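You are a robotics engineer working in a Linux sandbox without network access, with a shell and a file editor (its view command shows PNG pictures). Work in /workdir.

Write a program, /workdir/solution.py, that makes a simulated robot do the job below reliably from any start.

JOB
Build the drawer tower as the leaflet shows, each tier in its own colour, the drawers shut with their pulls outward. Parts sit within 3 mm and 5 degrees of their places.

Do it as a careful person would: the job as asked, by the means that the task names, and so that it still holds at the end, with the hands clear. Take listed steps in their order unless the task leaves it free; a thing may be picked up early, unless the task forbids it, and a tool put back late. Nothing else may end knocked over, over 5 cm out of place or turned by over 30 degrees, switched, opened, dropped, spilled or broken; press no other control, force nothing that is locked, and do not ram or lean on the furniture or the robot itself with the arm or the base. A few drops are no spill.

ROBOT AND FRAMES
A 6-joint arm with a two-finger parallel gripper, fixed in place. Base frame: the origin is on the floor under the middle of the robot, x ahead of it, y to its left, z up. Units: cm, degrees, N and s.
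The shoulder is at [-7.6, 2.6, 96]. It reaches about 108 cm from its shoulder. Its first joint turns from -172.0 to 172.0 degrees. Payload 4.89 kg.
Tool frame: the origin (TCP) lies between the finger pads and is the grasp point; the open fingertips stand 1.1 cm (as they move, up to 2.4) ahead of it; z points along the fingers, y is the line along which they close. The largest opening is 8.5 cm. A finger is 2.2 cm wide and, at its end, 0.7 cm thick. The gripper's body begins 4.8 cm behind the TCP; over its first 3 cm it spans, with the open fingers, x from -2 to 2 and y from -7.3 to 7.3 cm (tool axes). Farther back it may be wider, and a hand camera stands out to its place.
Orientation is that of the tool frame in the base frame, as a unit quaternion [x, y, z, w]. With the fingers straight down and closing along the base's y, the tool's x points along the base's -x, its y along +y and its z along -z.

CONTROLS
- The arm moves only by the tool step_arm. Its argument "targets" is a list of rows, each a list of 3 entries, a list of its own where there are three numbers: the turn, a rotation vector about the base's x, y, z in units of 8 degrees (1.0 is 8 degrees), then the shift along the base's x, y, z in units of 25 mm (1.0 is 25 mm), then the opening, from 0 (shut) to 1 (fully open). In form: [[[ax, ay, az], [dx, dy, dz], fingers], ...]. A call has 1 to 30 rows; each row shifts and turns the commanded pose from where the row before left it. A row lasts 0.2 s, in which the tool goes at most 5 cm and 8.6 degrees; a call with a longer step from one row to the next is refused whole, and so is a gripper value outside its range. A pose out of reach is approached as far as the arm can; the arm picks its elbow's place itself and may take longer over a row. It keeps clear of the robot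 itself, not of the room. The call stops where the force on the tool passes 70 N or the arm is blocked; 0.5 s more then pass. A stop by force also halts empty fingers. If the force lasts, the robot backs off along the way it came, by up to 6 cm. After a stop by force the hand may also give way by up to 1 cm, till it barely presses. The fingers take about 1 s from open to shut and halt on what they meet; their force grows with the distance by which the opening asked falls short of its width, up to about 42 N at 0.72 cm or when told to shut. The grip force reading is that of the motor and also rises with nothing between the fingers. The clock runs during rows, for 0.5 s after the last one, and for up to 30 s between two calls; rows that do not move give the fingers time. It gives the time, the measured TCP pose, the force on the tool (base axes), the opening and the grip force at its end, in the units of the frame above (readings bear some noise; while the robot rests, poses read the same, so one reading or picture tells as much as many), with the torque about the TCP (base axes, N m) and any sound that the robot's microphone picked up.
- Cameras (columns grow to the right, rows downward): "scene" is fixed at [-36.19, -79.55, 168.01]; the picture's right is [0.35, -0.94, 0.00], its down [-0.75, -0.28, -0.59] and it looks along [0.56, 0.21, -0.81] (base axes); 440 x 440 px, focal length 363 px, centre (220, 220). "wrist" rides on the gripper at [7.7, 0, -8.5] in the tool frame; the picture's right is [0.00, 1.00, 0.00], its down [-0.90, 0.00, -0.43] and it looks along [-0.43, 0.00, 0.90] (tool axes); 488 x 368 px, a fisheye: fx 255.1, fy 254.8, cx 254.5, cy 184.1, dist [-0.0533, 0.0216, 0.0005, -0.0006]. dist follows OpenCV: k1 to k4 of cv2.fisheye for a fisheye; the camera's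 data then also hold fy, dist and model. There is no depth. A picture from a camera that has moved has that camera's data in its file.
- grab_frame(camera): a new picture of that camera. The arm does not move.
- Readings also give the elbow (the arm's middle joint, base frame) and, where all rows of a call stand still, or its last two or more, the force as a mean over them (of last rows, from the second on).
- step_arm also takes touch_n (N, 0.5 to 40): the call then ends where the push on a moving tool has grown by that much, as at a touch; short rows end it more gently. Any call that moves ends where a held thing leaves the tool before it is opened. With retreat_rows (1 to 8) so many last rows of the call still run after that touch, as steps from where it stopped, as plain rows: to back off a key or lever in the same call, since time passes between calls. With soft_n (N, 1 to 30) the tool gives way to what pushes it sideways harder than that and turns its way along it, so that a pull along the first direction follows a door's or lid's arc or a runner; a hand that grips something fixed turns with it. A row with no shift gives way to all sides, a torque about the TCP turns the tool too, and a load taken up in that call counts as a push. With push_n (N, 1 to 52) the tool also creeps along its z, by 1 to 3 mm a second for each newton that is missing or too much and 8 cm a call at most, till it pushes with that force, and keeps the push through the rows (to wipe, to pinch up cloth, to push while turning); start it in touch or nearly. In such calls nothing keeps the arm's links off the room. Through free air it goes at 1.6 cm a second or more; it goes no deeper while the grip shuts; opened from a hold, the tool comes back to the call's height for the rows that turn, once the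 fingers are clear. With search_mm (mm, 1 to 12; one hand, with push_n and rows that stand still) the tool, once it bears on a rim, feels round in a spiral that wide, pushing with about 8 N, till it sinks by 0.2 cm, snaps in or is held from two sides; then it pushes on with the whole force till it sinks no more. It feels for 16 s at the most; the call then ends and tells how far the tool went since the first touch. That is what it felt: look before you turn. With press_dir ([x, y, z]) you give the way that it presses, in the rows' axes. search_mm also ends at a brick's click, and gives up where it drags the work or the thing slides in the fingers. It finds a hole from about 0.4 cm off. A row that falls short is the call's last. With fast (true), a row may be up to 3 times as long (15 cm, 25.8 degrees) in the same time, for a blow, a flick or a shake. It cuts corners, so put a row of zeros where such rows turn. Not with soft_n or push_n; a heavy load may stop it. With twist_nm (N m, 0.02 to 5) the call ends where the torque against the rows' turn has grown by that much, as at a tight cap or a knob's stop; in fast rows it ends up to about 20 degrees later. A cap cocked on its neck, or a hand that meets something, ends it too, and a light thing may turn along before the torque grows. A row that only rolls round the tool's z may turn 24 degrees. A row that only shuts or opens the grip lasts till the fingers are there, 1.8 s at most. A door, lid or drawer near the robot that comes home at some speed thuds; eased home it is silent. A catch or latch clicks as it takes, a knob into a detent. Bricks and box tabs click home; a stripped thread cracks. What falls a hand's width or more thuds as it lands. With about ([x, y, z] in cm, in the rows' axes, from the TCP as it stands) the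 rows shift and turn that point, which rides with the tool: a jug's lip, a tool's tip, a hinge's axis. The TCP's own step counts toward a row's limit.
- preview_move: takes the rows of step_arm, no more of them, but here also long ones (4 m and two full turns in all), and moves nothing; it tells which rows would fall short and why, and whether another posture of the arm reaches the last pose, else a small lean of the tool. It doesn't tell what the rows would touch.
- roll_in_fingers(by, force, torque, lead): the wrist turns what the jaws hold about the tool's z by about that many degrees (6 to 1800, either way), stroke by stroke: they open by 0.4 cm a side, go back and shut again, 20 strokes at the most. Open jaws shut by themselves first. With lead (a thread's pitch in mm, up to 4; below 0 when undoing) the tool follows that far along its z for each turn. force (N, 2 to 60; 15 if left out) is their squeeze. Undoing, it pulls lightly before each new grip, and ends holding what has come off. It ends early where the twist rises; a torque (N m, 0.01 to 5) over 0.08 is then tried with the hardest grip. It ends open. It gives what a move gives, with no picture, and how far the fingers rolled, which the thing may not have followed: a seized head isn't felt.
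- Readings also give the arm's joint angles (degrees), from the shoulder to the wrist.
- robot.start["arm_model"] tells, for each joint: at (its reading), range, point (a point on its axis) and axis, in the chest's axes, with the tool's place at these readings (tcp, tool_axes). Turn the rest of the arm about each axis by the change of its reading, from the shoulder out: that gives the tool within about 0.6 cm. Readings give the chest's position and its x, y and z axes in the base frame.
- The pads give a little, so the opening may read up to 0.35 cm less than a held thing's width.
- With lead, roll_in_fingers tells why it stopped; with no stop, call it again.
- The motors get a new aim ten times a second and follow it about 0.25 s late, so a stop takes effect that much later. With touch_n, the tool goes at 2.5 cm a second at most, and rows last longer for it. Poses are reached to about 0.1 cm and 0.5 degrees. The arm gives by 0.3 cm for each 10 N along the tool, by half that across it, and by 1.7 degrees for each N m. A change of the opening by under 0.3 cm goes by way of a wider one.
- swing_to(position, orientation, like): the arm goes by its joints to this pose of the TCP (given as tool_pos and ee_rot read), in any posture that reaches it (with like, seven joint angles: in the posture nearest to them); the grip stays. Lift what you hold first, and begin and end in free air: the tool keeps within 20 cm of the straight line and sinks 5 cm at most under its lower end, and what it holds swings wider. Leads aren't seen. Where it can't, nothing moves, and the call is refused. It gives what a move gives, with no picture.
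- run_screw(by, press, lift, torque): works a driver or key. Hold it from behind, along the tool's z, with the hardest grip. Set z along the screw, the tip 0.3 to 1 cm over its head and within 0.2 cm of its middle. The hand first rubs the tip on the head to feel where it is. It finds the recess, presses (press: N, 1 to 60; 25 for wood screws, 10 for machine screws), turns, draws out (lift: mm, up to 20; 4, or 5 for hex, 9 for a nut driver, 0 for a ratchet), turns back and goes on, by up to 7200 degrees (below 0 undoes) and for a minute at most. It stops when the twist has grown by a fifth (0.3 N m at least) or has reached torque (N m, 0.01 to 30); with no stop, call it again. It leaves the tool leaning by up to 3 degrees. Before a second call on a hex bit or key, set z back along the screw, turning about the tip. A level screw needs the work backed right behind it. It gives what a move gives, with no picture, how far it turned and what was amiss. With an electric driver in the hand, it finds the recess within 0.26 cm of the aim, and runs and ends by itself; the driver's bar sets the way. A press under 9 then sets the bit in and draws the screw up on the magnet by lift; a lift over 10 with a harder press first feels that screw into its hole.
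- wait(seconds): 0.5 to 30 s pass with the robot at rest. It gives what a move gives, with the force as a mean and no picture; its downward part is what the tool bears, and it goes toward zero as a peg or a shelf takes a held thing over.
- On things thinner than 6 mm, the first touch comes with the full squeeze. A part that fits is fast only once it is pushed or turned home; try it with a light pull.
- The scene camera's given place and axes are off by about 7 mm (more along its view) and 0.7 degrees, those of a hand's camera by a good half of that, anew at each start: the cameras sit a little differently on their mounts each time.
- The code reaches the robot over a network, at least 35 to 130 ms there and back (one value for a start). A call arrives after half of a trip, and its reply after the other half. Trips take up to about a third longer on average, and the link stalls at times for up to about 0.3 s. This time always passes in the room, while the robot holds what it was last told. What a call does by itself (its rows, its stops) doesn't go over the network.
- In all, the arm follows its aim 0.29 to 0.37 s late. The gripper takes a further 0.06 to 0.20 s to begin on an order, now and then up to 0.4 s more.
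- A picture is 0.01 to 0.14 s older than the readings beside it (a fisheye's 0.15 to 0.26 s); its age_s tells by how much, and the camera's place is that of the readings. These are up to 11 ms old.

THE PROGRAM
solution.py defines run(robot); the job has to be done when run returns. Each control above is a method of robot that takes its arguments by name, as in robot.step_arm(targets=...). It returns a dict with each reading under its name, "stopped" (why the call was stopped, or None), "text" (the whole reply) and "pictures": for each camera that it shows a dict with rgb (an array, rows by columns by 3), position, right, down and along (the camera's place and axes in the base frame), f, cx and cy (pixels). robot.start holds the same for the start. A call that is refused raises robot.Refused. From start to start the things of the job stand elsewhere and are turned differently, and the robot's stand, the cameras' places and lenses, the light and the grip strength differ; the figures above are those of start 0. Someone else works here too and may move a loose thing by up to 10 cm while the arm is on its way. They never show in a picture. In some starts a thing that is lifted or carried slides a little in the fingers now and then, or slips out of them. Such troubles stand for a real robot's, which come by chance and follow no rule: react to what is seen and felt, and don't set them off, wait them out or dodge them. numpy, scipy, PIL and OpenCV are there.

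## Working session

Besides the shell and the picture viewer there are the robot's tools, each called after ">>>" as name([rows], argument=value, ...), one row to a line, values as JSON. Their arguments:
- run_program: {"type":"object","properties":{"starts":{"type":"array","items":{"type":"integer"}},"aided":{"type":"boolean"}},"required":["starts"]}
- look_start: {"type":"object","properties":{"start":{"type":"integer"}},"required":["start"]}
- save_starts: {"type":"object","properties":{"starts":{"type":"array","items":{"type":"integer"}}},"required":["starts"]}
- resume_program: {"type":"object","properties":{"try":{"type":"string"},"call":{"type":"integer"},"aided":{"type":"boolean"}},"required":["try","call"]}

Start 0 reads:
time: 0.0
tool_pos: [-14.55, -35.99, 110.1]
ee_rot: [0.0, 1.0, 0.0, 0.0]
force: [0.3, 0.1, 0.2]
torque: [0.0, -0.01, 0.06]
finger_gap: 8.51
finger_force: 0.1
joint angles: [79.1, -90.5, 0.0, 80.6, -9.8, 90.0, 79.2]
elbow: [-2.82, -41.83, 95.62]
chest position: [-0.01, -0.01, 96.0]
chest axes: [[1.0, -0.0002, 0.0], [0.0002, 1.0, 0.0], [0.0, 0.0, 1.0]]
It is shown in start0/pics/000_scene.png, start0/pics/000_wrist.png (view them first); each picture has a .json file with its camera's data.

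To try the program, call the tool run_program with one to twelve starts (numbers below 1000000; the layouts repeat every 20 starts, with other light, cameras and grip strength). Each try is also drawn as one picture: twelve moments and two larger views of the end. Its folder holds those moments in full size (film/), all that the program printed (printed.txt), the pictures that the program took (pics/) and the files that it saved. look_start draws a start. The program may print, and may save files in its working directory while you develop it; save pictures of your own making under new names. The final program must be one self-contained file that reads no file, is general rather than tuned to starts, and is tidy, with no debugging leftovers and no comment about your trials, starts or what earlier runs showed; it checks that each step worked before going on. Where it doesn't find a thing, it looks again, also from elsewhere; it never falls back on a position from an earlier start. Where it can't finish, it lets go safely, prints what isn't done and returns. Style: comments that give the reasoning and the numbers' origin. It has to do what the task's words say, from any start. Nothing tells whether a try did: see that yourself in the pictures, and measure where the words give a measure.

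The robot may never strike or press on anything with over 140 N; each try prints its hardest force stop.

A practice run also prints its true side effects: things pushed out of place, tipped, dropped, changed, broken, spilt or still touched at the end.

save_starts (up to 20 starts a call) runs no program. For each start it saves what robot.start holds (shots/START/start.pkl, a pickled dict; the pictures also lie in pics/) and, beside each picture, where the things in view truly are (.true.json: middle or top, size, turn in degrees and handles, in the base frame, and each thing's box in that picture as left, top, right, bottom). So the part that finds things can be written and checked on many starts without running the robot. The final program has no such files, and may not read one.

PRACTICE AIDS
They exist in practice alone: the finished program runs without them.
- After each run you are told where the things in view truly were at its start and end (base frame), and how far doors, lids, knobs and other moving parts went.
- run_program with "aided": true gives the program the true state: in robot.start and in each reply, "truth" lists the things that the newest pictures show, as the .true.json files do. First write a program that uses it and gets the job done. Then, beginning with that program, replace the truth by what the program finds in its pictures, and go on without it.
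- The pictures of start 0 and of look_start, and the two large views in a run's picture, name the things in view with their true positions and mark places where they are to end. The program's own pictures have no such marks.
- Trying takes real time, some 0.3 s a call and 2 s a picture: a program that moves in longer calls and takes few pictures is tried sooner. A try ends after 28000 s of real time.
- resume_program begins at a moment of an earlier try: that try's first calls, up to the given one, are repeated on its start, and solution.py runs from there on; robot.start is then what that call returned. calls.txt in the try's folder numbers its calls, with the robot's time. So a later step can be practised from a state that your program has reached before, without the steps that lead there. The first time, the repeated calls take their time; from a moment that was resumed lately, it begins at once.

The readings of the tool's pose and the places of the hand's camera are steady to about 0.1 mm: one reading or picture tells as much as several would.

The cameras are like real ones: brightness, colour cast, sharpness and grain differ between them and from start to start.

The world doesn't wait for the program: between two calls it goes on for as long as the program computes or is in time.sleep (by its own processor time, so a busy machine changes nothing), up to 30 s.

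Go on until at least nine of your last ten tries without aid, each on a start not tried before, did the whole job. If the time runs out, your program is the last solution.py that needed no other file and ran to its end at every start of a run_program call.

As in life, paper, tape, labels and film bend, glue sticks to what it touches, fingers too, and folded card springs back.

```bash
cd /workdir; ls -laR . | head -50; cat start0/pics/*.json; nproc; free -g
```

```text
.:
total 16
drwxr-xr-x  4 agent agent 4096 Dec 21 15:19 .
drwxr-xr-x 22 root  root  4096 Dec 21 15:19 ..
drwxr-xr-x  2 agent agent 4096 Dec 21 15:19 pics
drwxr-xr-x  3 agent agent 4096 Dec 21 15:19 start0

./pics:
total 8
drwxr-xr-x 2 agent agent 4096 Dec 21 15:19 .
drwxr-xr-x 4 agent agent 4096 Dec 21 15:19 ..

./start0:
total 12
drwxr-xr-x 3 agent agent 4096 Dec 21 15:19 .
drwxr-xr-x 4 agent agent 4096 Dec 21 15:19 ..
drwxr-xr-x 2 agent agent 4096 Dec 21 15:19 pics

./start0/pics:
total 548
drwxr-xr-x 2 agent agent   4096 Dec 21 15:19 .
drwxr-xr-x 3 agent agent   4096 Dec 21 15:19 ..
-rw-r--r-- 1 agent agent    195 Jan  1  1970 000_scene.json
-rw-r--r-- 1 agent agent 291088 Jan  1  1970 000_scene.png
-rw-r--r-- 1 agent agent    272 Jan  1  1970 000_wrist.json
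-rw-r--r-- 1 agent agent 249603 Jan  1  1970 000_wrist.png
{"position": [-36.19, -79.55, 168.01], "right": [0.35, -0.9368, 0.0], "down": [-0.7541, -0.2818, -0.5932], "along": [0.5557, 0.2076, -0.8051], "f": 362.7, "cx": 220.0, "cy": 220.0, "age_s": 0.09}{"position": [-22.24, -35.92, 118.52], "right": [-0.0011, 1.0, 0.0003], "down": [0.9026, 0.0008, 0.4306], "along": [0.4306, 0.0007, -0.9026], "f": 255.1, "cx": 254.5, "cy": 184.1, "fy": 254.8, "dist": [-0.0533, 0.0216, 0.0005, -0.0006], "model": "fisheye", "age_s": 0.209}2
               total        used        free      shared  buff/cache   available
Mem:               3           0           3           0           0           3
Swap:              0           0           0
```

View /workdir/start0/pics/000_scene.png

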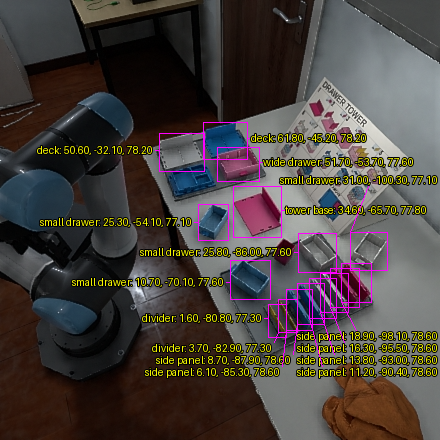

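View /workdir/start0/pics/000_wrist.png

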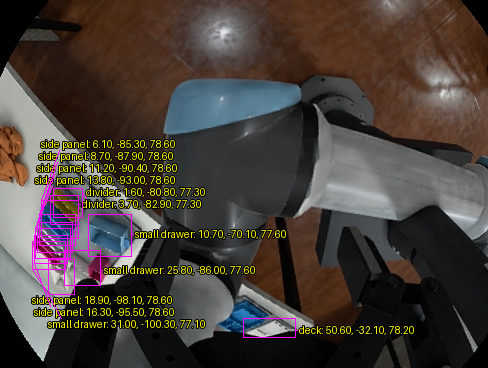

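>>> save_starts(starts=[0,1,2,3,4,5,6,7,8,9,10,11,12,13,14,15,16,17,18,19])

```text
shots/0: start.pkl, pics/000_scene.true.json, pics/000_wrist.true.json
shots/1: start.pkl, pics/000_scene.true.json, pics/000_wrist.true.json
shots/2: start.pkl, pics/000_scene.true.json, pics/000_wrist.true.json
shots/3: start.pkl, pics/000_scene.true.json, pics/000_wrist.true.json
shots/4: start.pkl, pics/000_scene.true.json, pics/000_wrist.true.json
shots/5: start.pkl, pics/000_scene.true.json, pics/000_wrist.true.json
shots/6: start.pkl, pics/000_scene.true.json, pics/000_wrist.true.json
shots/7: start.pkl, pics/000_scene.true.json, pics/000_wrist.true.json
shots/8: start.pkl, pics/000_scene.true.json, pics/000_wrist.true.json
shots/9: start.pkl, pics/000_scene.true.json, pics/000_wrist.true.json
shots/10: start.pkl, pics/000_scene.true.json, pics/000_wrist.true.json
shots/11: start.pkl, pics/000_scene.true.json, pics/000_wrist.true.json
shots/12: start.pkl, pics/000_scene.true.json, pics/000_wrist.true.json
shots/13: start.pkl, pics/000_scene.true.json, pics/000_wrist.true.json
shots/14: start.pkl, pics/000_scene.true.json, pics/000_wrist.true.json
shots/15: start.pkl, pics/000_scene.true.json, pics/000_wrist.true.json
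shots/16: start.pkl, pics/000_scene.true.json, pics/000_wrist.true.json
shots/17: start.pkl, pics/000_scene.true.json, pics/000_wrist.true.json
shots/18: start.pkl, pics/000_scene.true.json, pics/000_wrist.true.json
shots/19: start.pkl, pics/000_scene.true.json, pics/000_wrist.true.json
```

>>> look_start(start=1)

```text
time: 0.0
tool_pos: [25.02, -45.24, 106.36]
ee_rot: [0.0, 1.0, 0.0, 0.0]
force: [-0.9, -0.9, 0.5]
torque: [-0.01, 0.01, -0.01]
finger_gap: 8.5
finger_force: 0.1
joint angles: [-83.0, -1.6, 0.0, 103.2, 101.7, 90.0, -83.0]
elbow: [6.21, 1.28, 138.29]
chest position: [0.02, -0.01, 96.0]
chest axes: [[1.0, 0.0, 0.0], [0.0, 1.0, 0.0], [0.0, 0.0, 1.0]]
pictures: runs/002_start1/pics/000_scene.png, runs/002_start1/pics/000_wrist.png
```

```bash
cd /workdir; cat shots/0/pics/000_scene.true.json; echo; python3 -c "
import pickle
d=pickle.load(open('shots/0/start.pkl','rb'))
for k,v in d.items():
    if k=='pictures':
        for c,p in v.items(): print(c,{a:(b if a!='rgb' else b.shape) for a,b in p.items()})
    else: print(k,v)
"; python3 -V; python3 -c "import cv2,numpy,scipy;print(cv2.__version__,numpy.__version__,scipy.__version__)"; pip list 2>/dev/null; which gcc g++ cc
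```

```text
{"time_s": 0.0, "things": [{"name": "tower base", "centre": [34.6, -65.7, 77.8], "size": [14.3, 10.0, 5.5], "yaw": -137.0, "tilt": 0, "foot_top_z": [75.0, 80.5], "box": [233, 186, 281, 237]}, {"name": "side panel", "centre": [18.9, -98.1, 78.6], "size": [0.9, 10.0, 6.0], "yaw": 135.0, "tilt": 0, "foot_top_z": [75.6, 81.6], "box": [341, 263, 371, 302]}, {"name": "side panel", "centre": [16.3, -95.5, 78.6], "size": [0.9, 10.0, 6.0], "yaw": 135.0, "tilt": 0, "foot_top_z": [75.6, 81.6], "box": [330, 268, 359, 307]}, {"name": "wide drawer", "centre": [51.7, -53.7, 77.6], "size": [12.0, 10.7, 4.2], "yaw": -50.0, "tilt": 0, "foot_top_z": [75.5, 79.7], "box": [217, 147, 259, 181]}, {"name": "divider", "centre": [3.7, -82.9, 77.3], "size": [0.3, 8.6, 3.7], "yaw": 135.0, "tilt": 0, "foot_top_z": [75.5, 79.2], "box": [278, 299, 297, 332]}, {"name": "divider", "centre": [1.6, -80.8, 77.3], "size": [0.3, 8.6, 3.7], "yaw": 135.0, "tilt": 0, "foot_top_z": [75.5, 79.2], "box": [268, 304, 286, 337]}, {"name": "deck", "centre": [50.6, -32.1, 78.2], "size": [14.3, 10.0, 5.3], "yaw": -50.0, "tilt": 0, "foot_top_z": [75.5, 80.8], "box": [159, 133, 204, 171]}, {"name": "side panel", "centre": [13.8, -93.0, 78.6], "size": [0.9, 10.0, 6.0], "yaw": 135.0, "tilt": 0, "foot_top_z": [75.6, 81.6], "box": [320, 273, 348, 312]}, {"name": "side panel", "centre": [11.2, -90.4, 78.6], "size": [0.9, 10.0, 6.0], "yaw": 135.0, "tilt": 0, "foot_top_z": [75.6, 81.6], "box": [309, 278, 336, 318]}, {"name": "small drawer", "centre": [31.0, -100.3, 77.1], "size": [5.8, 10.7, 4.2], "yaw": -110.0, "tilt": 0, "foot_top_z": [75.0, 79.2], "box": [350, 232, 387, 270]}, {"name": "small drawer", "centre": [25.8, -86.0, 77.6], "size": [5.8, 10.7, 4.2], "yaw": 142.0, "tilt": 0, "foot_top_z": [75.5, 79.7], "box":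 [298, 233, 336, 272]}, {"name": "deck", "centre": [61.8, -45.2, 78.2], "size": [14.3, 10.0, 5.3], "yaw": -50.0, "tilt": 0, "foot_top_z": [75.5, 80.8], "box": [203, 122, 247, 159]}, {"name": "side panel", "centre": [8.7, -87.9, 78.6], "size": [0.9, 10.0, 6.0], "yaw": 135.0, "tilt": 0, "foot_top_z": [75.6, 81.6], "box": [297, 283, 324, 324]}, {"name": "side panel", "centre": [6.1, -85.3, 78.6], "size": [0.9, 10.0, 6.0], "yaw": 135.0, "tilt": 0, "foot_top_z": [75.6, 81.6], "box": [286, 289, 312, 330]}, {"name": "small drawer", "centre": [25.3, -54.1, 77.1], "size": [5.8, 10.7, 4.2], "yaw": -97.0, "tilt": 0, "foot_top_z": [75.0, 79.2], "box": [198, 204, 228, 240]}, {"name": "small drawer", "centre": [10.7, -70.1, 77.6], "size": [5.8, 10.7, 4.2], "yaw": 162.0, "tilt": 0, "foot_top_z": [75.5, 79.7], "box": [230, 260, 270, 299]}]}
stopped None
text time: 0.0
tool_pos: [-14.55, -35.99, 110.1]
ee_rot: [0.0, 1.0, 0.0, 0.0]
force: [0.3, 0.1, 0.2]
torque: [0.0, -0.01, 0.06]
finger_gap: 8.51
finger_force: 0.1
joint angles: [79.1, -90.5, 0.0, 80.6, -9.8, 90.0, 79.2]
elbow: [-2.82, -41.83, 95.62]
chest position: [-0.01, -0.01, 96.0]
chest axes: [[1.0, -0.0002, 0.0], [0.0002, 1.0, 0.0], [0.0, 0.0, 1.0]]
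time 0.0
tool_pos [-14.55, -35.99, 110.1]
ee_rot [0.0, 1.0, 0.0, 0.0]
force [0.3, 0.1, 0.2]
torque [0.0, -0.01, 0.06]
finger_gap 8.51
finger_force 0.1
joint angles [79.1, -90.5, 0.0, 80.6, -9.8, 90.0, 79.2]
elbow [-2.82, -41.83, 95.62]
chest position [-0.01, -0.01, 96.0]
chest axes [[1.0, -0.0002, 0.0], [0.0002, 1.0, 0.0], [0.0, 0.0, 1.0]]
scene {'position': array([-36.19, -79.55, 168.01]), 'right': array([ 0.35  , -0.9368,  0.    ]), 'down': array([-0.7541, -0.2818, -0.5932]), 'along': array([ 0.5557,  0.2076, -0.8051]), 'f': 362.7, 'cx': 220.0, 'cy': 220.0, 'age_s': 0.09, 'rgb': (440, 440, 3)}
wrist {'position': array([-22.24, -35.92, 118.52]), 'right': array([-1.1e-03,  1.0e+00,  3.0e-04]), 'down': array([9.026e-01, 8.000e-04, 4.306e-01]), 'along': array([ 4.306e-01,  7.000e-04, -9.026e-01]), 'f': 255.1, 'cx': 254.5, 'cy': 184.1, 'fy': 254.8, 'dist': array([-0.0533,  0.0216,  0.0005, -0.0006]), 'model': 'fisheye', 'age_s': 0.209, 'rgb': (368, 488, 3)}
arm_model {'at': [79.14, -90.46, 0.0, 80.61, -9.85, 90.0, 79.16], 'range': [[-170.0, 170.0], [-95.0, 112.0], [0.0, 0.0], [2.0, 164.0], [-66.0, 273.0], [-170.0, 170.0], [-175.0, 175.0]], 'point': [[6.0, 0.0, 0.0], [-7.55, 2.6, 0.0], [-7.55, 2.6, 0.0], [-2.69, -41.61, -0.34], [-3.96, -48.19, 38.28], [-16.43, -45.8, 38.28], [-14.55, -35.98, 28.28]], 'axis': [[0.0, 0.0, 1.0], [-0.9821, 0.1884, 0.0], [0.0, 0.0, 0.0], [-0.9821, 0.1884, 0.0], [0.9821, -0.1884, 0.0], [-0.1884, -0.9821, 0.0], [0.0, -0.0001, -1.0]], 'slides': [False, False, False, False, False, False, False], 'tcp': [-14.55, -35.98, 14.08], 'tool_axes': [[-1.0, 0.0004, 0.0], [0.0004, 1.0, -0.0001], [0.0, -0.0001, -1.0]]}
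Python 3.13.15
4.12.0 2.3.5 1.16.1which: no gcc in (/usr/local/sbin:/usr/local/bin:/usr/sbin:/usr/bin:/sbin:/bin)
which: no g++ in (/usr/local/sbin:/usr/local/bin:/usr/sbin:/usr/bin:/sbin:/bin)
which: no cc in (/usr/local/sbin:/usr/local/bin:/usr/sbin:/usr/bin:/sbin:/bin)
```

View /workdir/runs/002_start1/pics/000_scene.png

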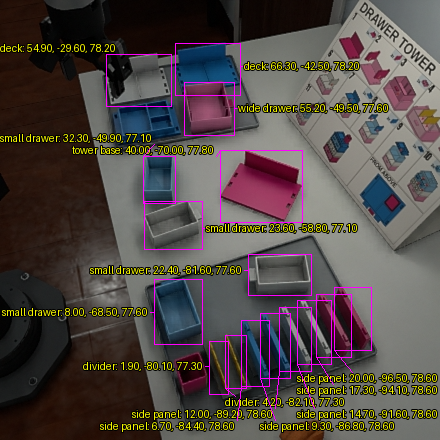

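View /workdir/runs/002_start1/pics/000_wrist.png

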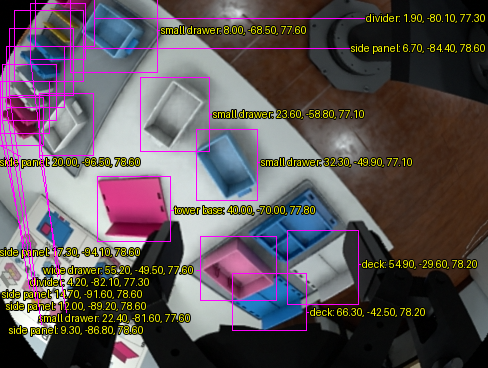

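```bash
cd /workdir; mkdir -p v; cat > mont.py <<'E'
import cv2,pickle,numpy as np
for cam in ['scene','wrist']:
  for g in range(2 if cam=='scene' else 2):
    ims=[]
    for s in range(g*10,g*10+10):
        d=pickle.load(open(f'shots/{s}/start.pkl','rb'))
        im=cv2.cvtColor(d['pictures'][cam]['rgb'],cv2.COLOR_RGB2BGR).copy()
        cv2.putText(im,str(s),(5,25),0,0.9,(0,255,255),2)
        ims.append(im)
    ims+= [np.zeros_like(ims[0])]*2
    cv2.imwrite(f'v/m_{cam}{g}.png',np.vstack([np.hstack(ims[i*4:i*4+4]) for i in range(3)]))
d=pickle.load(open(f'shots/1/start.pkl','rb'))
im=cv2.cvtColor(d['pictures']['scene']['rgb'],cv2.COLOR_RGB2BGR)
cv2.imwrite('v/s1.png',cv2.resize(im,None,fx=3,fy=3,interpolation=cv2.INTER_CUBIC))
E
python3 mont.py
```

```text
(no output)
```

View /workdir/v/m_scene0.png

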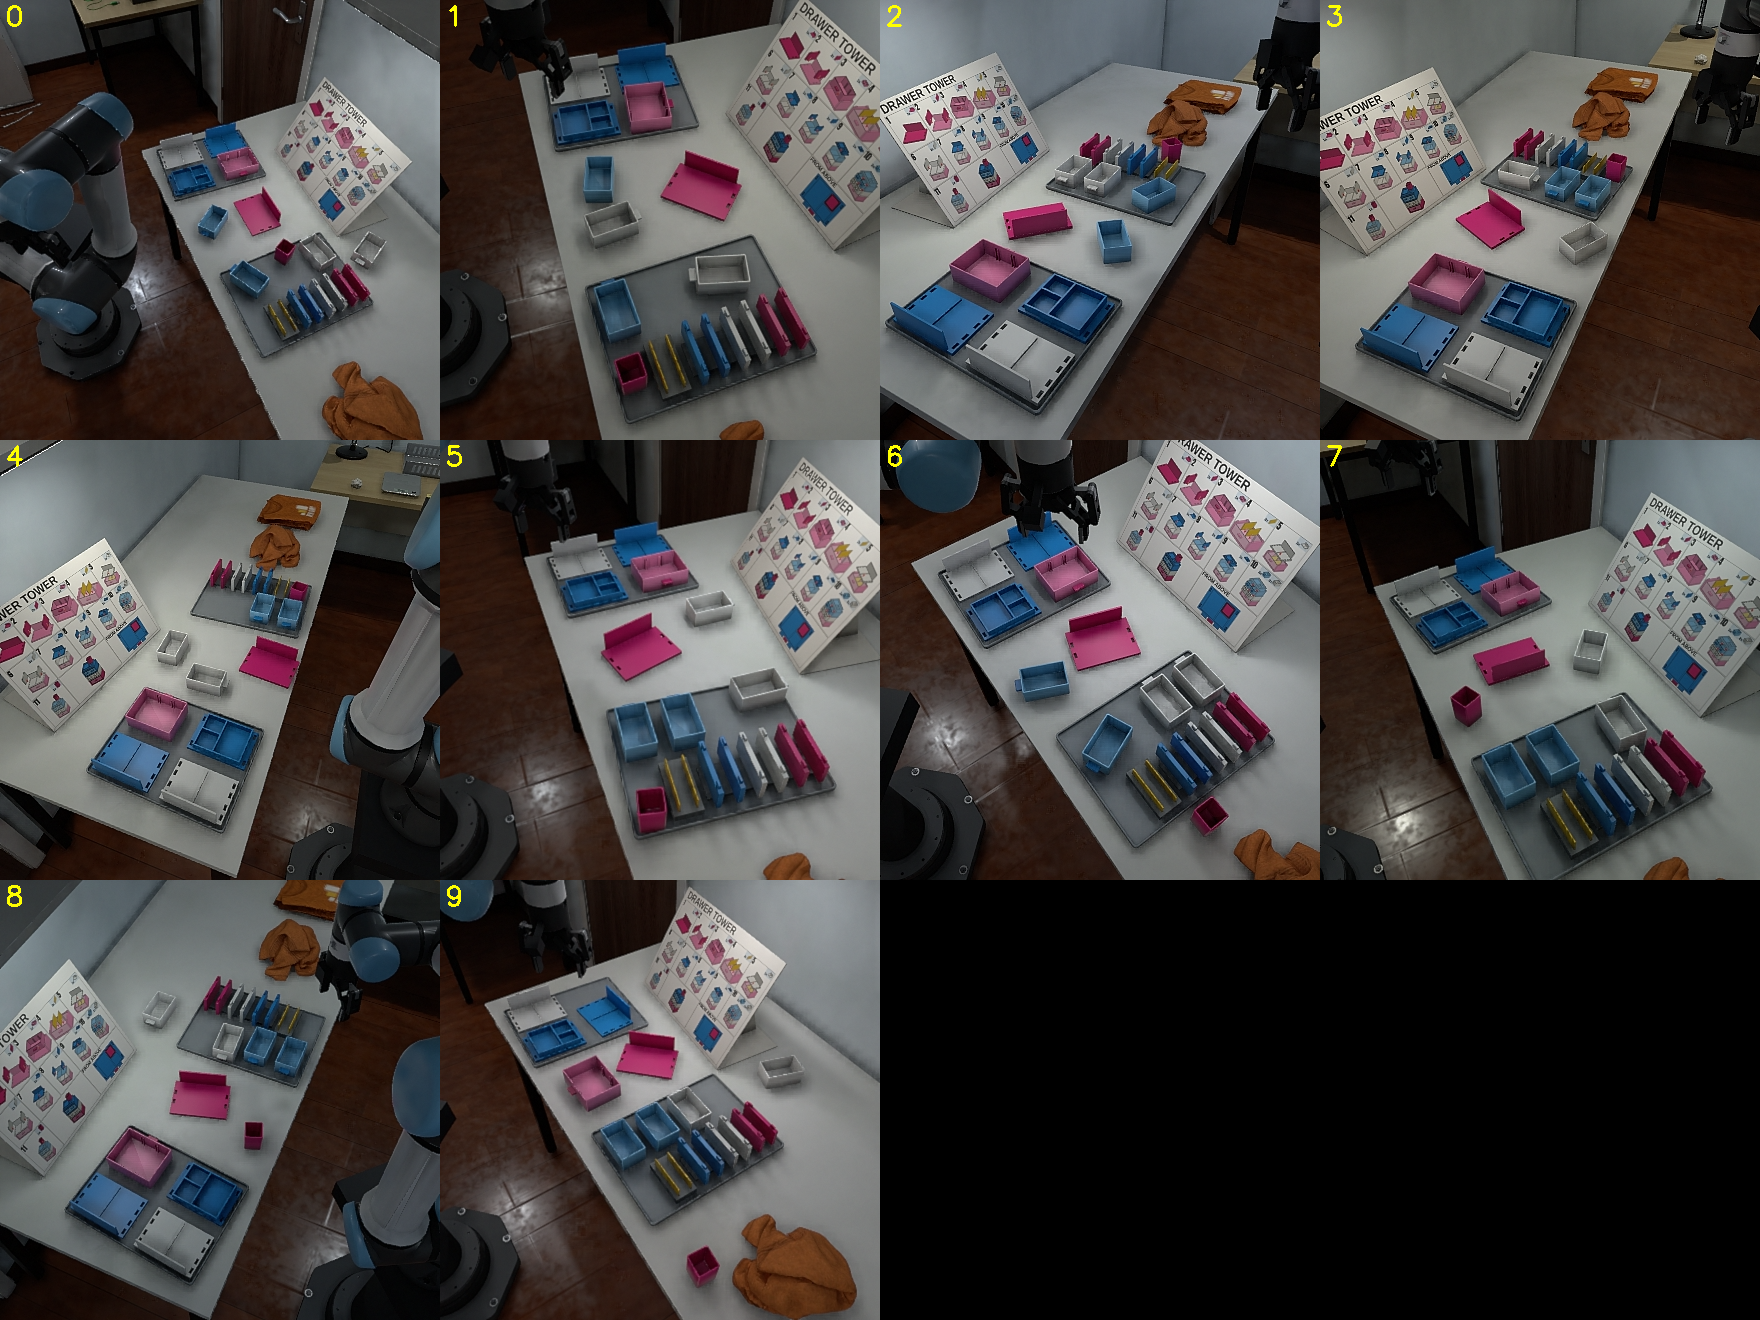

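View /workdir/v/m_scene1.png

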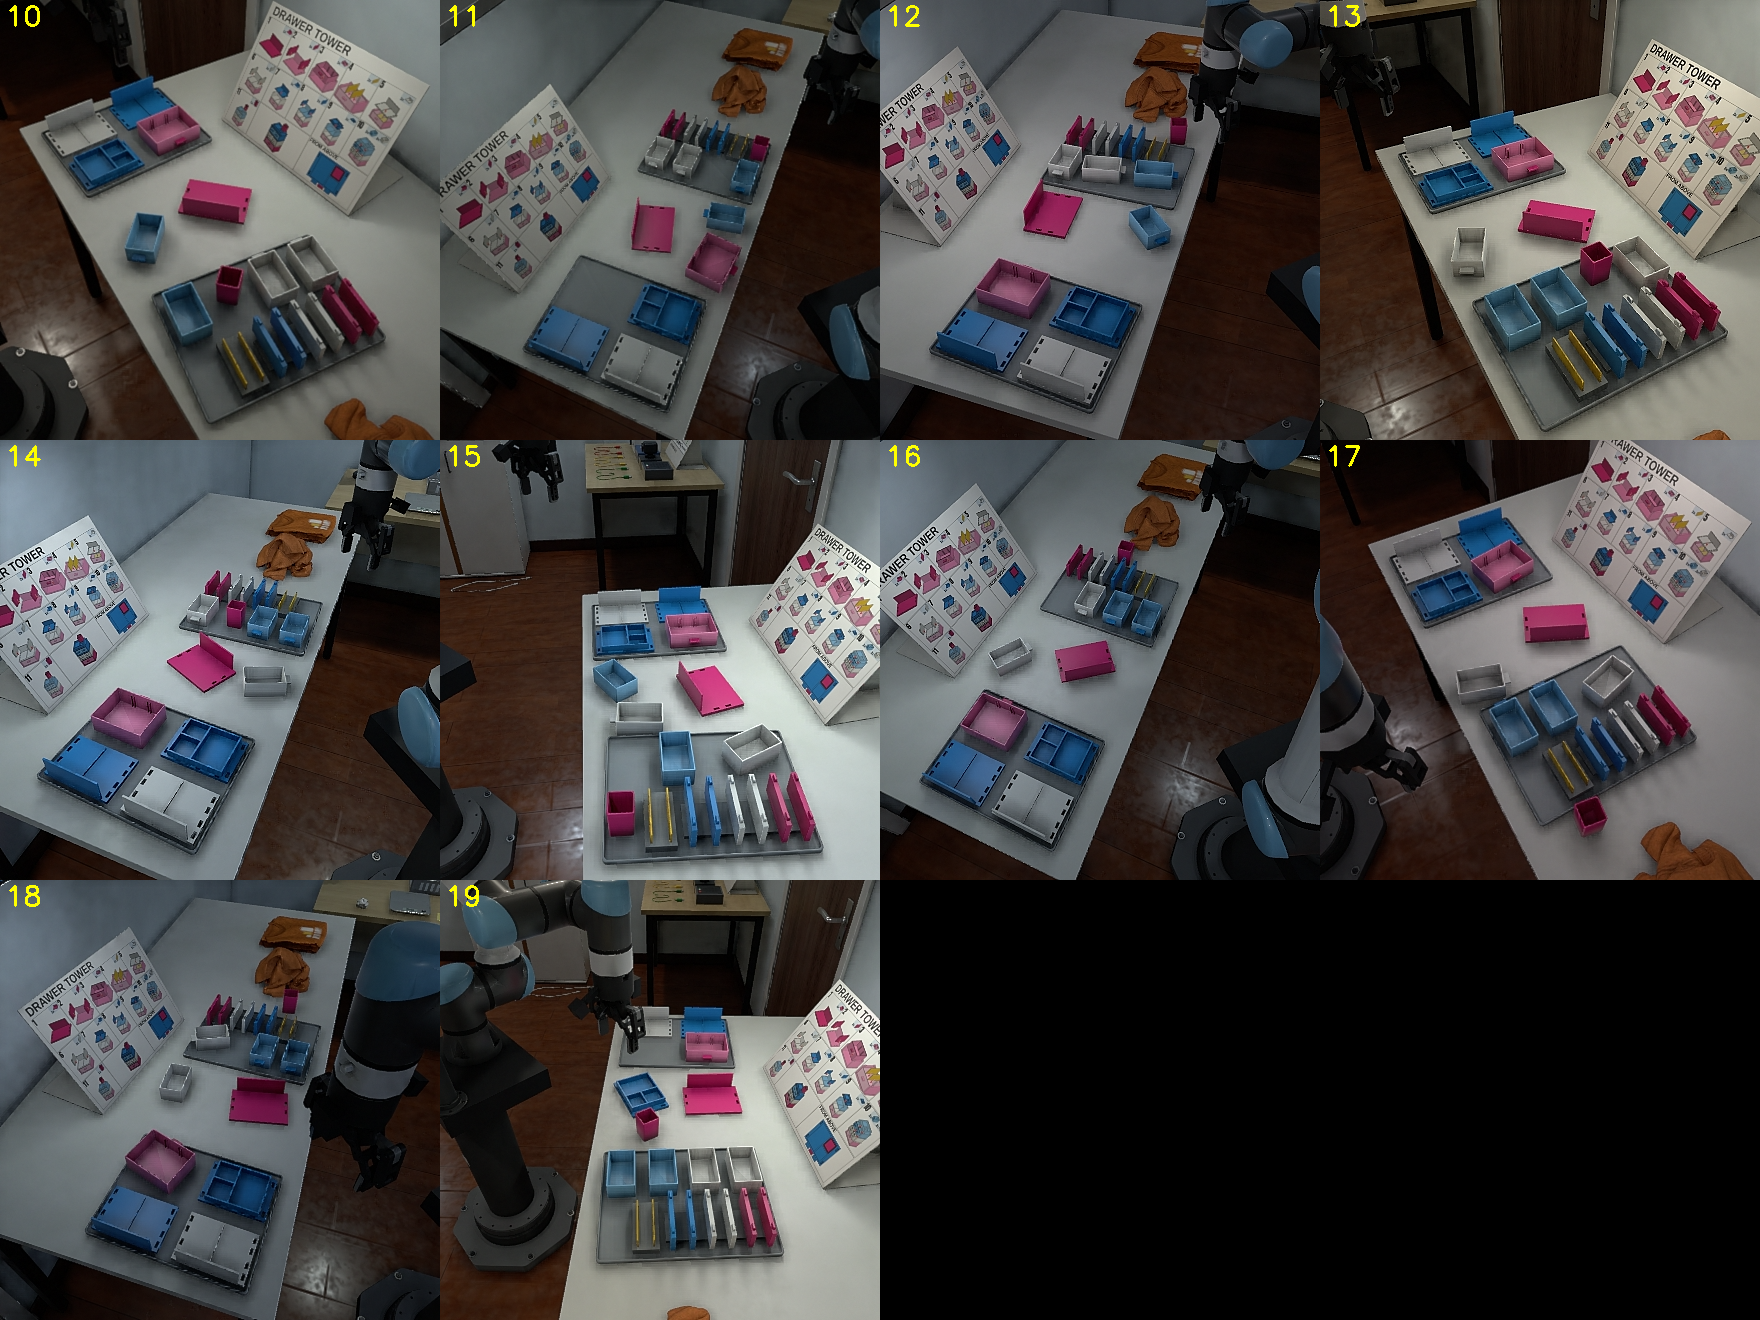

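View /workdir/v/s1.png

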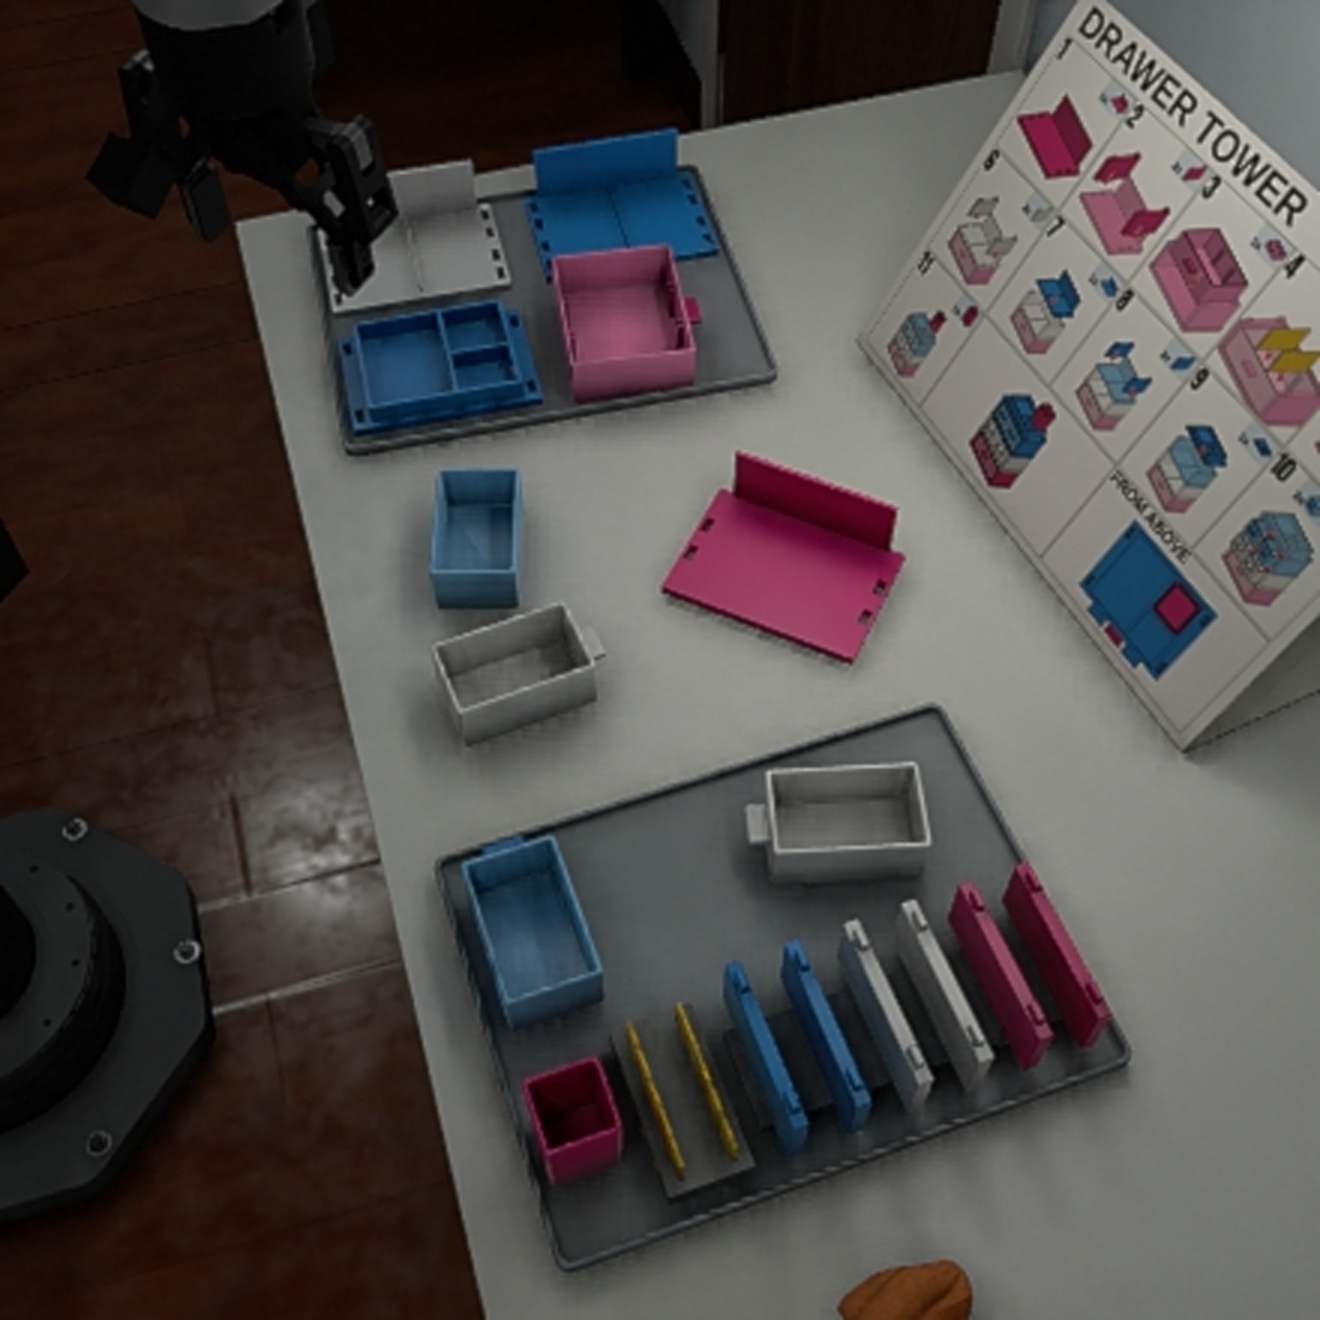

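```bash
cd /workdir; cat > tab.py <<'E'
import json,pickle,numpy as np
for s in range(20):
    d=pickle.load(open(f'shots/{s}/start.pkl','rb'))
    T={}
    for c in ['scene','wrist']:
        for t in json.load(open(f'shots/{s}/pics/000_{c}.true.json'))['things']:
            T[(t['name'],tuple(t['centre']))]=t
    print(s,'tool',d['tool_pos'],'J',d['joint angles'],'chest',d['chest position'],'sh',d['arm_model']['point'][0],'cam',d['pictures']['scene']['position'],d['pictures']['scene']['f'],d['pictures']['wrist']['f'])
    if s<3:
      for k,t in sorted(T.items()): print('   ',t['name'],t['centre'],t['size'],t['yaw'],t['foot_top_z'],[x for x in t if x not in('name','centre','size','yaw','tilt','foot_top_z','box')])
    else:
      print('    ',[(t['name'],t['centre'],t['yaw']) for k,t in T.items() if t['name'] in('tower base',)], len(T), set(k[0] for k in T)-{'tower base','deck','side panel','small drawer','wide drawer','divider'})
E
python3 tab.py
```

```text
0 tool [-14.55, -35.99, 110.1] J [79.1, -90.5, 0.0, 80.6, -9.8, 90.0, 79.2] chest [-0.01, -0.01, 96.0] sh [6.0, 0.0, 0.0] cam [-36.19 -79.55 168.01] 362.7 255.1
    deck [50.6, -32.1, 78.2] [14.3, 10.0, 5.3] -50.0 [75.5, 80.8] []
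    deck [61.8, -45.2, 78.2] [14.3, 10.0, 5.3] -50.0 [75.5, 80.8] []
    divider [1.6, -80.8, 77.3] [0.3, 8.6, 3.7] 135.0 [75.5, 79.2] []
    divider [3.7, -82.9, 77.3] [0.3, 8.6, 3.7] 135.0 [75.5, 79.2] []
    side panel [6.1, -85.3, 78.6] [0.9, 10.0, 6.0] 135.0 [75.6, 81.6] []
    side panel [8.7, -87.9, 78.6] [0.9, 10.0, 6.0] 135.0 [75.6, 81.6] []
    side panel [11.2, -90.4, 78.6] [0.9, 10.0, 6.0] 135.0 [75.6, 81.6] []
    side panel [13.8, -93.0, 78.6] [0.9, 10.0, 6.0] 135.0 [75.6, 81.6] []
    side panel [16.3, -95.5, 78.6] [0.9, 10.0, 6.0] 135.0 [75.6, 81.6] []
    side panel [18.9, -98.1, 78.6] [0.9, 10.0, 6.0] 135.0 [75.6, 81.6] []
    small drawer [10.7, -70.1, 77.6] [5.8, 10.7, 4.2] 162.0 [75.5, 79.7] []
    small drawer [25.3, -54.1, 77.1] [5.8, 10.7, 4.2] -97.0 [75.0, 79.2] []
    small drawer [25.8, -86.0, 77.6] [5.8, 10.7, 4.2] 142.0 [75.5, 79.7] []
    small drawer [31.0, -100.3, 77.1] [5.8, 10.7, 4.2] -110.0 [75.0, 79.2] []
    tower base [34.6, -65.7, 77.8] [14.3, 10.0, 5.5] -137.0 [75.0, 80.5] []
    wide drawer [51.7, -53.7, 77.6] [12.0, 10.7, 4.2] -50.0 [75.5, 79.7] []
1 tool [25.02, -45.24, 106.36] J [-83.0, -1.6, 0.0, 103.2, 101.7, 90.0, -83.0] chest [0.02, -0.01, 96.0] sh [6.0, 0.0, 0.0] cam [-22.89 -94.18 162.02] 524.6 255.1
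    deck [54.9, -29.6, 78.2] [14.3, 10.0, 5.3] -48.0 [75.5, 80.8] []
    deck [66.3, -42.5, 78.2] [14.3, 10.0, 5.3] -48.0 [75.5, 80.8] []
    divider [1.9, -80.1, 77.3] [0.3, 8.6, 3.7] 138.0 [75.5, 79.2] []
    divider [4.2, -82.1, 77.3] [0.3, 8.6, 3.7] 138.0 [75.5, 79.2] []
    side panel [6.7, -84.4, 78.6] [0.9, 10.0, 6.0] 138.0 [75.6, 81.6] []
    side panel [9.3, -86.8, 78.6] [0.9, 10.0, 6.0] 138.0 [75.6, 81.6] []
    side panel [12.0, -89.2, 78.6] [0.9, 10.0, 6.0] 138.0 [75.6, 81.6] []
    side panel [14.7, -91.6, 78.6] [0.9, 10.0, 6.0] 138.0 [75.6, 81.6] []
    side panel [17.3, -94.1, 78.6] [0.9, 10.0, 6.0] 138.0 [75.6, 81.6] []
    side panel [20.0, -96.5, 78.6] [0.9, 10.0, 6.0] 138.0 [75.6, 81.6] []
    small drawer [8.0, -68.5, 77.6] [5.8, 10.7, 4.2] 138.0 [75.5, 79.7] []
    small drawer [22.4, -81.6, 77.6] [5.8, 10.7, 4.2] -149.0 [75.5, 79.7] []
    small drawer [23.6, -58.8, 77.1] [5.8, 10.7, 4.2] 51.0 [75.0, 79.2] []
    small drawer [32.3, -49.9, 77.1] [5.8, 10.7, 4.2] 119.0 [75.0, 79.2] []
    tower base [40.0, -70.0, 77.8] [14.3, 10.0, 5.5] -88.0 [75.0, 80.5] []
    wide drawer [55.2, -49.5, 77.6] [12.0, 10.7, 4.2] 37.0 [75.5, 79.7] []
2 tool [17.22, -44.63, 106.36] J [-92.8, -6.0, 0.0, 107.3, 101.3, 90.0, -92.8] chest [-0.0, -0.02, 96.0] sh [6.0, 0.0, 0.0] cam [ 65.87  14.94 136.18] 451.4 255.1
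    deck [65.7, -31.4, 78.2] [14.3, 10.0, 5.3] -47.0 [75.5, 80.8] []
    deck [77.4, -44.1, 78.2] [14.3, 10.0, 5.3] -47.0 [75.5, 80.8] []
    divider [19.3, -77.3, 77.3] [0.3, 8.6, 3.7] 135.0 [75.5, 79.2] []
    divider [21.4, -79.4, 77.3] [0.3, 8.6, 3.7] 135.0 [75.5, 79.2] []
    side panel [23.8, -81.8, 78.6] [0.9, 10.0, 6.0] 135.0 [75.6, 81.6] []
    side panel [26.4, -84.4, 78.6] [0.9, 10.0, 6.0] 135.0 [75.6, 81.6] []
    side panel [28.9, -86.9, 78.6] [0.9, 10.0, 6.0] 135.0 [75.6, 81.6] []
    side panel [31.5, -89.4, 78.6] [0.9, 10.0, 6.0] 135.0 [75.6, 81.6] []
    side panel [34.0, -92.0, 78.6] [0.9, 10.0, 6.0] 135.0 [75.6, 81.6] []
    side panel [36.6, -94.5, 78.6] [0.9, 10.0, 6.0] 135.0 [75.6, 81.6] []
    small drawer [27.4, -68.4, 77.6] [5.8, 10.7, 4.2] -67.0 [75.5, 79.7] []
    small drawer [38.1, -78.2, 77.6] [5.8, 10.7, 4.2] 135.0 [75.5, 79.7] []
    small drawer [42.5, -55.3, 77.1] [5.8, 10.7, 4.2] -7.0 [75.0, 79.2] []
    small drawer [44.2, -84.3, 77.6] [5.8, 10.7, 4.2] 135.0 [75.5, 79.7] []
    tower base [56.4, -68.7, 77.8] [14.3, 10.0, 5.5] 1.0 [75.0, 80.5] []
    wide drawer [67.7, -53.0, 77.6] [12.0, 10.7, 4.2] -47.0 [75.5, 79.7] []
3 tool [11.45, -47.8, 102.05] J [-99.7, -1.4, 0.0, 109.6, 108.2, 90.0, -99.7] chest [0.0, -0.01, 95.98] sh [6.0, 0.0, 0.0] cam [ 71.71  11.8  143.37] 440.7 255.1
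     [('tower base', [54.1, -67.6, 77.8], 111.0)] 16 set()
4 tool [14.33, -47.47, 106.55] J [-96.2, -2.9, 0.0, 104.2, 101.3, 90.0, -96.2] chest [-0.01, 0.02, 95.99] sh [6.0, 0.0, 0.0] cam [ 33.51  40.17 156.38] 381.2 255.1
     [('tower base', [44.1, -29.0, 77.8], 174.0)] 16 set()
5 tool [36.31, -33.44, 99.25] J [-65.1, -4.2, 0.0, 116.6, 112.4, 90.0, -65.1] chest [0.01, 0.01, 96.02] sh [6.0, 0.0, 0.0] cam [-28.96 -86.64 146.67] 470.3 255.1
     [('tower base', [35.3, -54.1, 77.8], -31.0)] 16 set()
6 tool [34.06, -49.34, 109.54] J [-74.0, 8.4, 0.0, 87.9, 96.3, 90.0, -74.0] chest [-0.0, 0.02, 95.99] sh [6.0, 0.0, 0.0] cam [-22.31 -66.8  165.26] 486.1 255.1
     [('tower base', [36.5, -56.7, 77.8], -63.0)] 16 set()
7 tool [52.84, -27.82, 108.34] J [-44.9, 5.4, 0.0, 93.0, 98.5, 90.0, -44.9] chest [0.03, 0.01, 95.99] sh [6.0, 0.0, 0.0] cam [-27.82 -80.23 148.75] 473.7 255.1
     [('tower base', [43.2, -51.1, 77.8], 132.0)] 16 set()
8 tool [4.84, -52.29, 102.68] J [-106.1, 4.1, 0.0, 102.9, 107.1, 90.0, -106.0] chest [-0.0, 0.02, 95.99] sh [6.0, 0.0, 0.0] cam [ 60.34  18.76 194.08] 554.7 255.1
     [('tower base', [35.8, -55.9, 77.8], 152.0)] 16 set()
9 tool [38.38, -44.5, 103.08] J [-68.1, 7.7, 0.0, 98.4, 106.1, 90.0, -68.1] chest [0.0, 0.01, 96.01] sh [6.0, 0.0, 0.0] cam [-36.48 -81.9  155.7 ] 445.4 255.1
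     [('tower base', [42.5, -61.9, 77.8], -90.0)] 16 set()
10 tool [52.5, 1.79, 108.35] J [-14.6, -5.7, 0.0, 104.2, 98.5, 90.0, -14.6] chest [0.01, 0.01, 96.0] sh [6.0, 0.0, 0.0] cam [ 25.18 -76.55 155.54] 504.0 255.1
     [('tower base', [64.8, -13.8, 77.8], 135.0)] 16 set()
11 tool [-0.82, -52.78, 103.78] J [-111.9, 5.0, 0.0, 100.3, 105.3, 90.0, -111.9] chest [0.01, 0.01, 95.99] sh [6.0, 0.0, 0.0] cam [ 60.86   3.77 161.39] 402.3 255.1
     [('tower base', [39.5, -54.1, 77.8], -118.0)] 16 set()
12 tool [15.68, -47.91, 99.13] J [-94.5, 1.1, 0.0, 111.6, 112.8, 90.0, -94.5] chest [0.01, 0.0, 96.0] sh [6.0, 0.0, 0.0] cam [ 85.09  38.03 169.2 ] 604.4 255.1
     [('tower base', [46.6, -62.6, 77.8], -132.0)] 16 set()
13 tool [35.71, -26.24, 99.79] J [-61.2, -13.0, 0.0, 123.0, 110.0, 90.0, -61.2] chest [-0.01, -0.0, 96.0] sh [6.0, 0.0, 0.0] cam [-32.79 -80.93 140.57] 482.4 255.1
     [('tower base', [42.5, -61.3, 77.8], 93.0)] 16 set()
14 tool [4.96, -47.07, 100.67] J [-107.8, -2.2, 0.0, 112.5, 110.3, 90.0, -107.8] chest [0.01, 0.01, 96.01] sh [6.0, 0.0, 0.0] cam [ 67.28  21.33 142.86] 433.6 255.1
     [('tower base', [40.4, -53.1, 77.8], 108.0)] 16 set()
15 tool [44.87, -18.43, 109.53] J [-43.5, -11.0, 0.0, 106.9, 95.9, 90.0, -43.5] chest [-0.0, -0.0, 96.0] sh [6.0, 0.0, 0.0] cam [ -24.22 -104.16  141.35] 453.7 255.1
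     [('tower base', [45.1, -67.2, 77.8], 58.0)] 16 set()
16 tool [0.7, -63.23, 106.36] J [-107.0, 18.2, 0.0, 80.4, 98.5, 90.0, -107.0] chest [0.0, 0.0, 96.0] sh [6.0, 0.0, 0.0] cam [ 54.4   -2.53 164.01] 397.5 255.1
     [('tower base', [35.6, -57.3, 77.8], -8.0)] 16 set()
17 tool [-3.56, -55.93, 99.62] J [-113.3, 11.5, 0.0, 99.2, 110.6, 90.0, -113.3] chest [0.01, 0.01, 96.01] sh [6.0, 0.0, 0.0] cam [-20.48 -82.93 158.78] 477.3 255.1
     [('tower base', [47.1, -67.0, 77.8], 111.0)] 16 set()
18 tool [44.73, -24.3, 107.86] J [-49.1, -6.8, 0.0, 105.8, 99.0, 90.0, -49.1] chest [0.0, 0.0, 96.0] sh [6.0, 0.0, 0.0] cam [ 71.96  -3.72 152.74] 413.3 255.1
     [('tower base', [32.8, -59.6, 77.8], 146.0)] 16 set()
19 tool [20.63, -47.69, 100.12] J [-88.5, 2.1, 0.0, 109.1, 111.2, 90.0, -88.5] chest [0.0, 0.0, 96.0] sh [6.0, 0.0, 0.0] cam [ -21.96 -104.27  146.48] 406.6 255.1
     [('tower base', [42.3, -57.1, 77.8], -41.0)] 16 set()
```

```bash
cd /workdir; cat > g.py <<'E'
import pickle,numpy as np
d=pickle.load(open(f'shots/1/start.pkl','rb'))
c=d['pictures']['scene']
def bp(u,v,z):
    r=c['along']+c['right']*(u-c['cx'])/c['f']+c['down']*(v-c['cy'])/c['f']
    return c['position']+r*(z-c['position'][2])/r[2]
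a=bp(860/3,345/3,75);b=bp(1185/3,750/3,75);print(a,b,np.linalg.norm(a-b))
for z in (90,95,100,105): 
    p=bp(1078/3,0,z); print(p,(p-a)@(b-a)/np.linalg.norm(b-a))
print('cup',bp(572/3,1098/3,81),'top',bp(440/3,370/3,77))
print('table',bp(238/3,222/3,75),bp(485/3,1318/3,75),bp(1025/3,70/3,75))
print(d['arm_model'])
E
python3 g.py
```

```text
[ 64.53940616 -67.0087974   75.        ] [  39.94529005 -100.1979287    75.        ] 41.3084614014658
[ 92.55797064 -71.97601231  90.        ] -12.690723947985859
[ 84.54297685 -73.5175277   95.        ] -6.680254511227817
[ 76.52798305 -75.05904309 100.        ] -0.6697850744697648
[ 68.51298925 -76.60055848 105.        ] 5.34068436228826
cup [ 6.92706807e-02 -7.72473643e+01  8.10000000e+01] top [ 45.66461935 -40.5028395   77.        ]
table [ 54.3005485 -15.2039683  75.       ] [-10.54731046 -77.61401896  75.        ] [103.94939125 -66.56128092  75.        ]
{'at': [-83.01, -1.58, 0.0, 103.24, 101.66, 90.0, -83.01], 'range': [[-170.0, 170.0], [-95.0, 112.0], [0.0, 0.0], [2.0, 164.0], [-66.0, 273.0], [-170.0, 170.0], [-175.0, 175.0]], 'point': [[6.0, 0.0, 0.0], [19.7, 1.68, 0.0], [19.7, 1.68, 0.0], [6.55, 1.25, 42.48], [11.22, -36.86, 34.56], [23.83, -35.31, 34.56], [25.04, -45.24, 24.56]], 'axis': [[0.0, 0.0, 1.0], [0.9926, 0.1216, 0.0], [0.0, 0.0, 0.0], [0.9926, 0.1216, 0.0], [-0.9926, -0.1216, 0.0], [-0.1216, 0.9926, -0.0001], [0.0, -0.0001, -1.0]], 'slides': [False, False, False, False, False, False, False], 'tcp': [25.04, -45.24, 10.36], 'tool_axes': [[-1.0, 0.0, 0.0], [0.0, 1.0, -0.0001], [0.0, -0.0001, -1.0]]}
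```

```bash
cd /workdir; mkdir -p dev; cat > dev/base.py <<'E'
import numpy as np, cv2, pickle, os, time
from scipy.spatial.transform import Rotation as Rot
np.set_printoptions(precision=2,suppress=True,linewidth=150)
def Rz(d): return Rot.from_euler('z',d,degrees=True).as_matrix()
def Ry(d): return Rot.from_euler('y',d,degrees=True).as_matrix()
def Rx(d): return Rot.from_euler('x',d,degrees=True).as_matrix()
DOWN=np.diag([-1.,1,-1])
CAM=np.array([7.7,0,-8.5])
def down(yaw,tilt=0):
    # tool -x points along heading yaw; tilt>0 leans the fingers toward the heading
    return Rz(yaw)@Ry(-tilt)@DOWN
class Arm:
    def __init__(s,robot):
        s.r=robot; s.last=robot.start; s.g=min(1,robot.start['finger_gap']/8.5); s.sync(); s.log=[]
    def sync(s):
        s.p=np.array(s.last['tool_pos'],float); s.R=Rot.from_quat(s.last['ee_rot']).as_matrix()
    def rows(s,p,R,g,step=4.0,turn=8.0):
        dp=np.array(p)-s.p; rv=np.degrees(Rot.from_matrix(R@s.R.T).as_rotvec())
        n=max(1,int(np.ceil(max(np.linalg.norm(dp)/step,np.linalg.norm(rv)/turn))))
        return [[list(rv/n/8),list(dp/n/2.5),g] for _ in range(n)]
    def go(s,p,R=None,g=None,step=4.0,hold=2,**kw):
        if R is None: R=s.R
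        if g is not None: s.g=g
        rows=s.rows(p,R,s.g,step)+[[[0,0,0],[0,0,0],s.g]]*hold
        for i in range(0,len(rows),30):
            s.last=s.r.step_arm(targets=rows[i:i+30],**kw)
            if s.last['stopped']: print('STOP',s.last['stopped']); break
        s.sync()
        print('go',np.array(p),'->',s.p,'rot err %.2f'%np.degrees(Rot.from_matrix(R@s.R.T).magnitude()),'t',s.last['time'],'F',s.last['force'],'J',s.last['joint angles'])
        return s.last
    def camto(s,c,R,**kw):
        return s.go(np.array(c)-R@CAM,R,**kw)
    def snap(s,name,cam='wrist'):
        r=s.r.grab_frame(camera=cam)
        d=dict(r); d['tool_pos']=s.last['tool_pos']; d['ee_rot']=s.last['ee_rot']
        pickle.dump(d,open(name+'.pkl','wb'))
        return r
E
cat > dev/e1.py <<'E'
def run(robot):
    print(os.getcwd(), os.path.exists('/workdir/dev/base.py'), os.cpu_count())
    a=Arm(robot)
    print(robot.start.keys())
    head=-36.5
    h=Rz(head)@[1,0,0]; l=Rz(head)@[0,1,0]
    cen=np.array([57.8,-87.8,87.5])
    R=down(head,35)
    n=-h*np.cos(np.radians(28))+np.array([0,0,np.sin(np.radians(28))])
    up=np.cross(-n,l)*1; up*=np.sign(up[2])
    r=a.camto(cen+n*32+[0,0,2],R); print(r['text']); print(r.keys(), r['pictures'].keys())
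    r=a.snap('l0'); print(r['text']); print(r.keys())
    k=1
    for u in (6,-3):
        for side in (12,0,-12):
            a.camto(cen+n*21+up*u+l*side,R); a.snap('l%d'%k); k+=1
    a.camto(cen+n*32+[0,0,8],R)
E
cat dev/base.py dev/e1.py > solution.py
```

```text
(no output)
```

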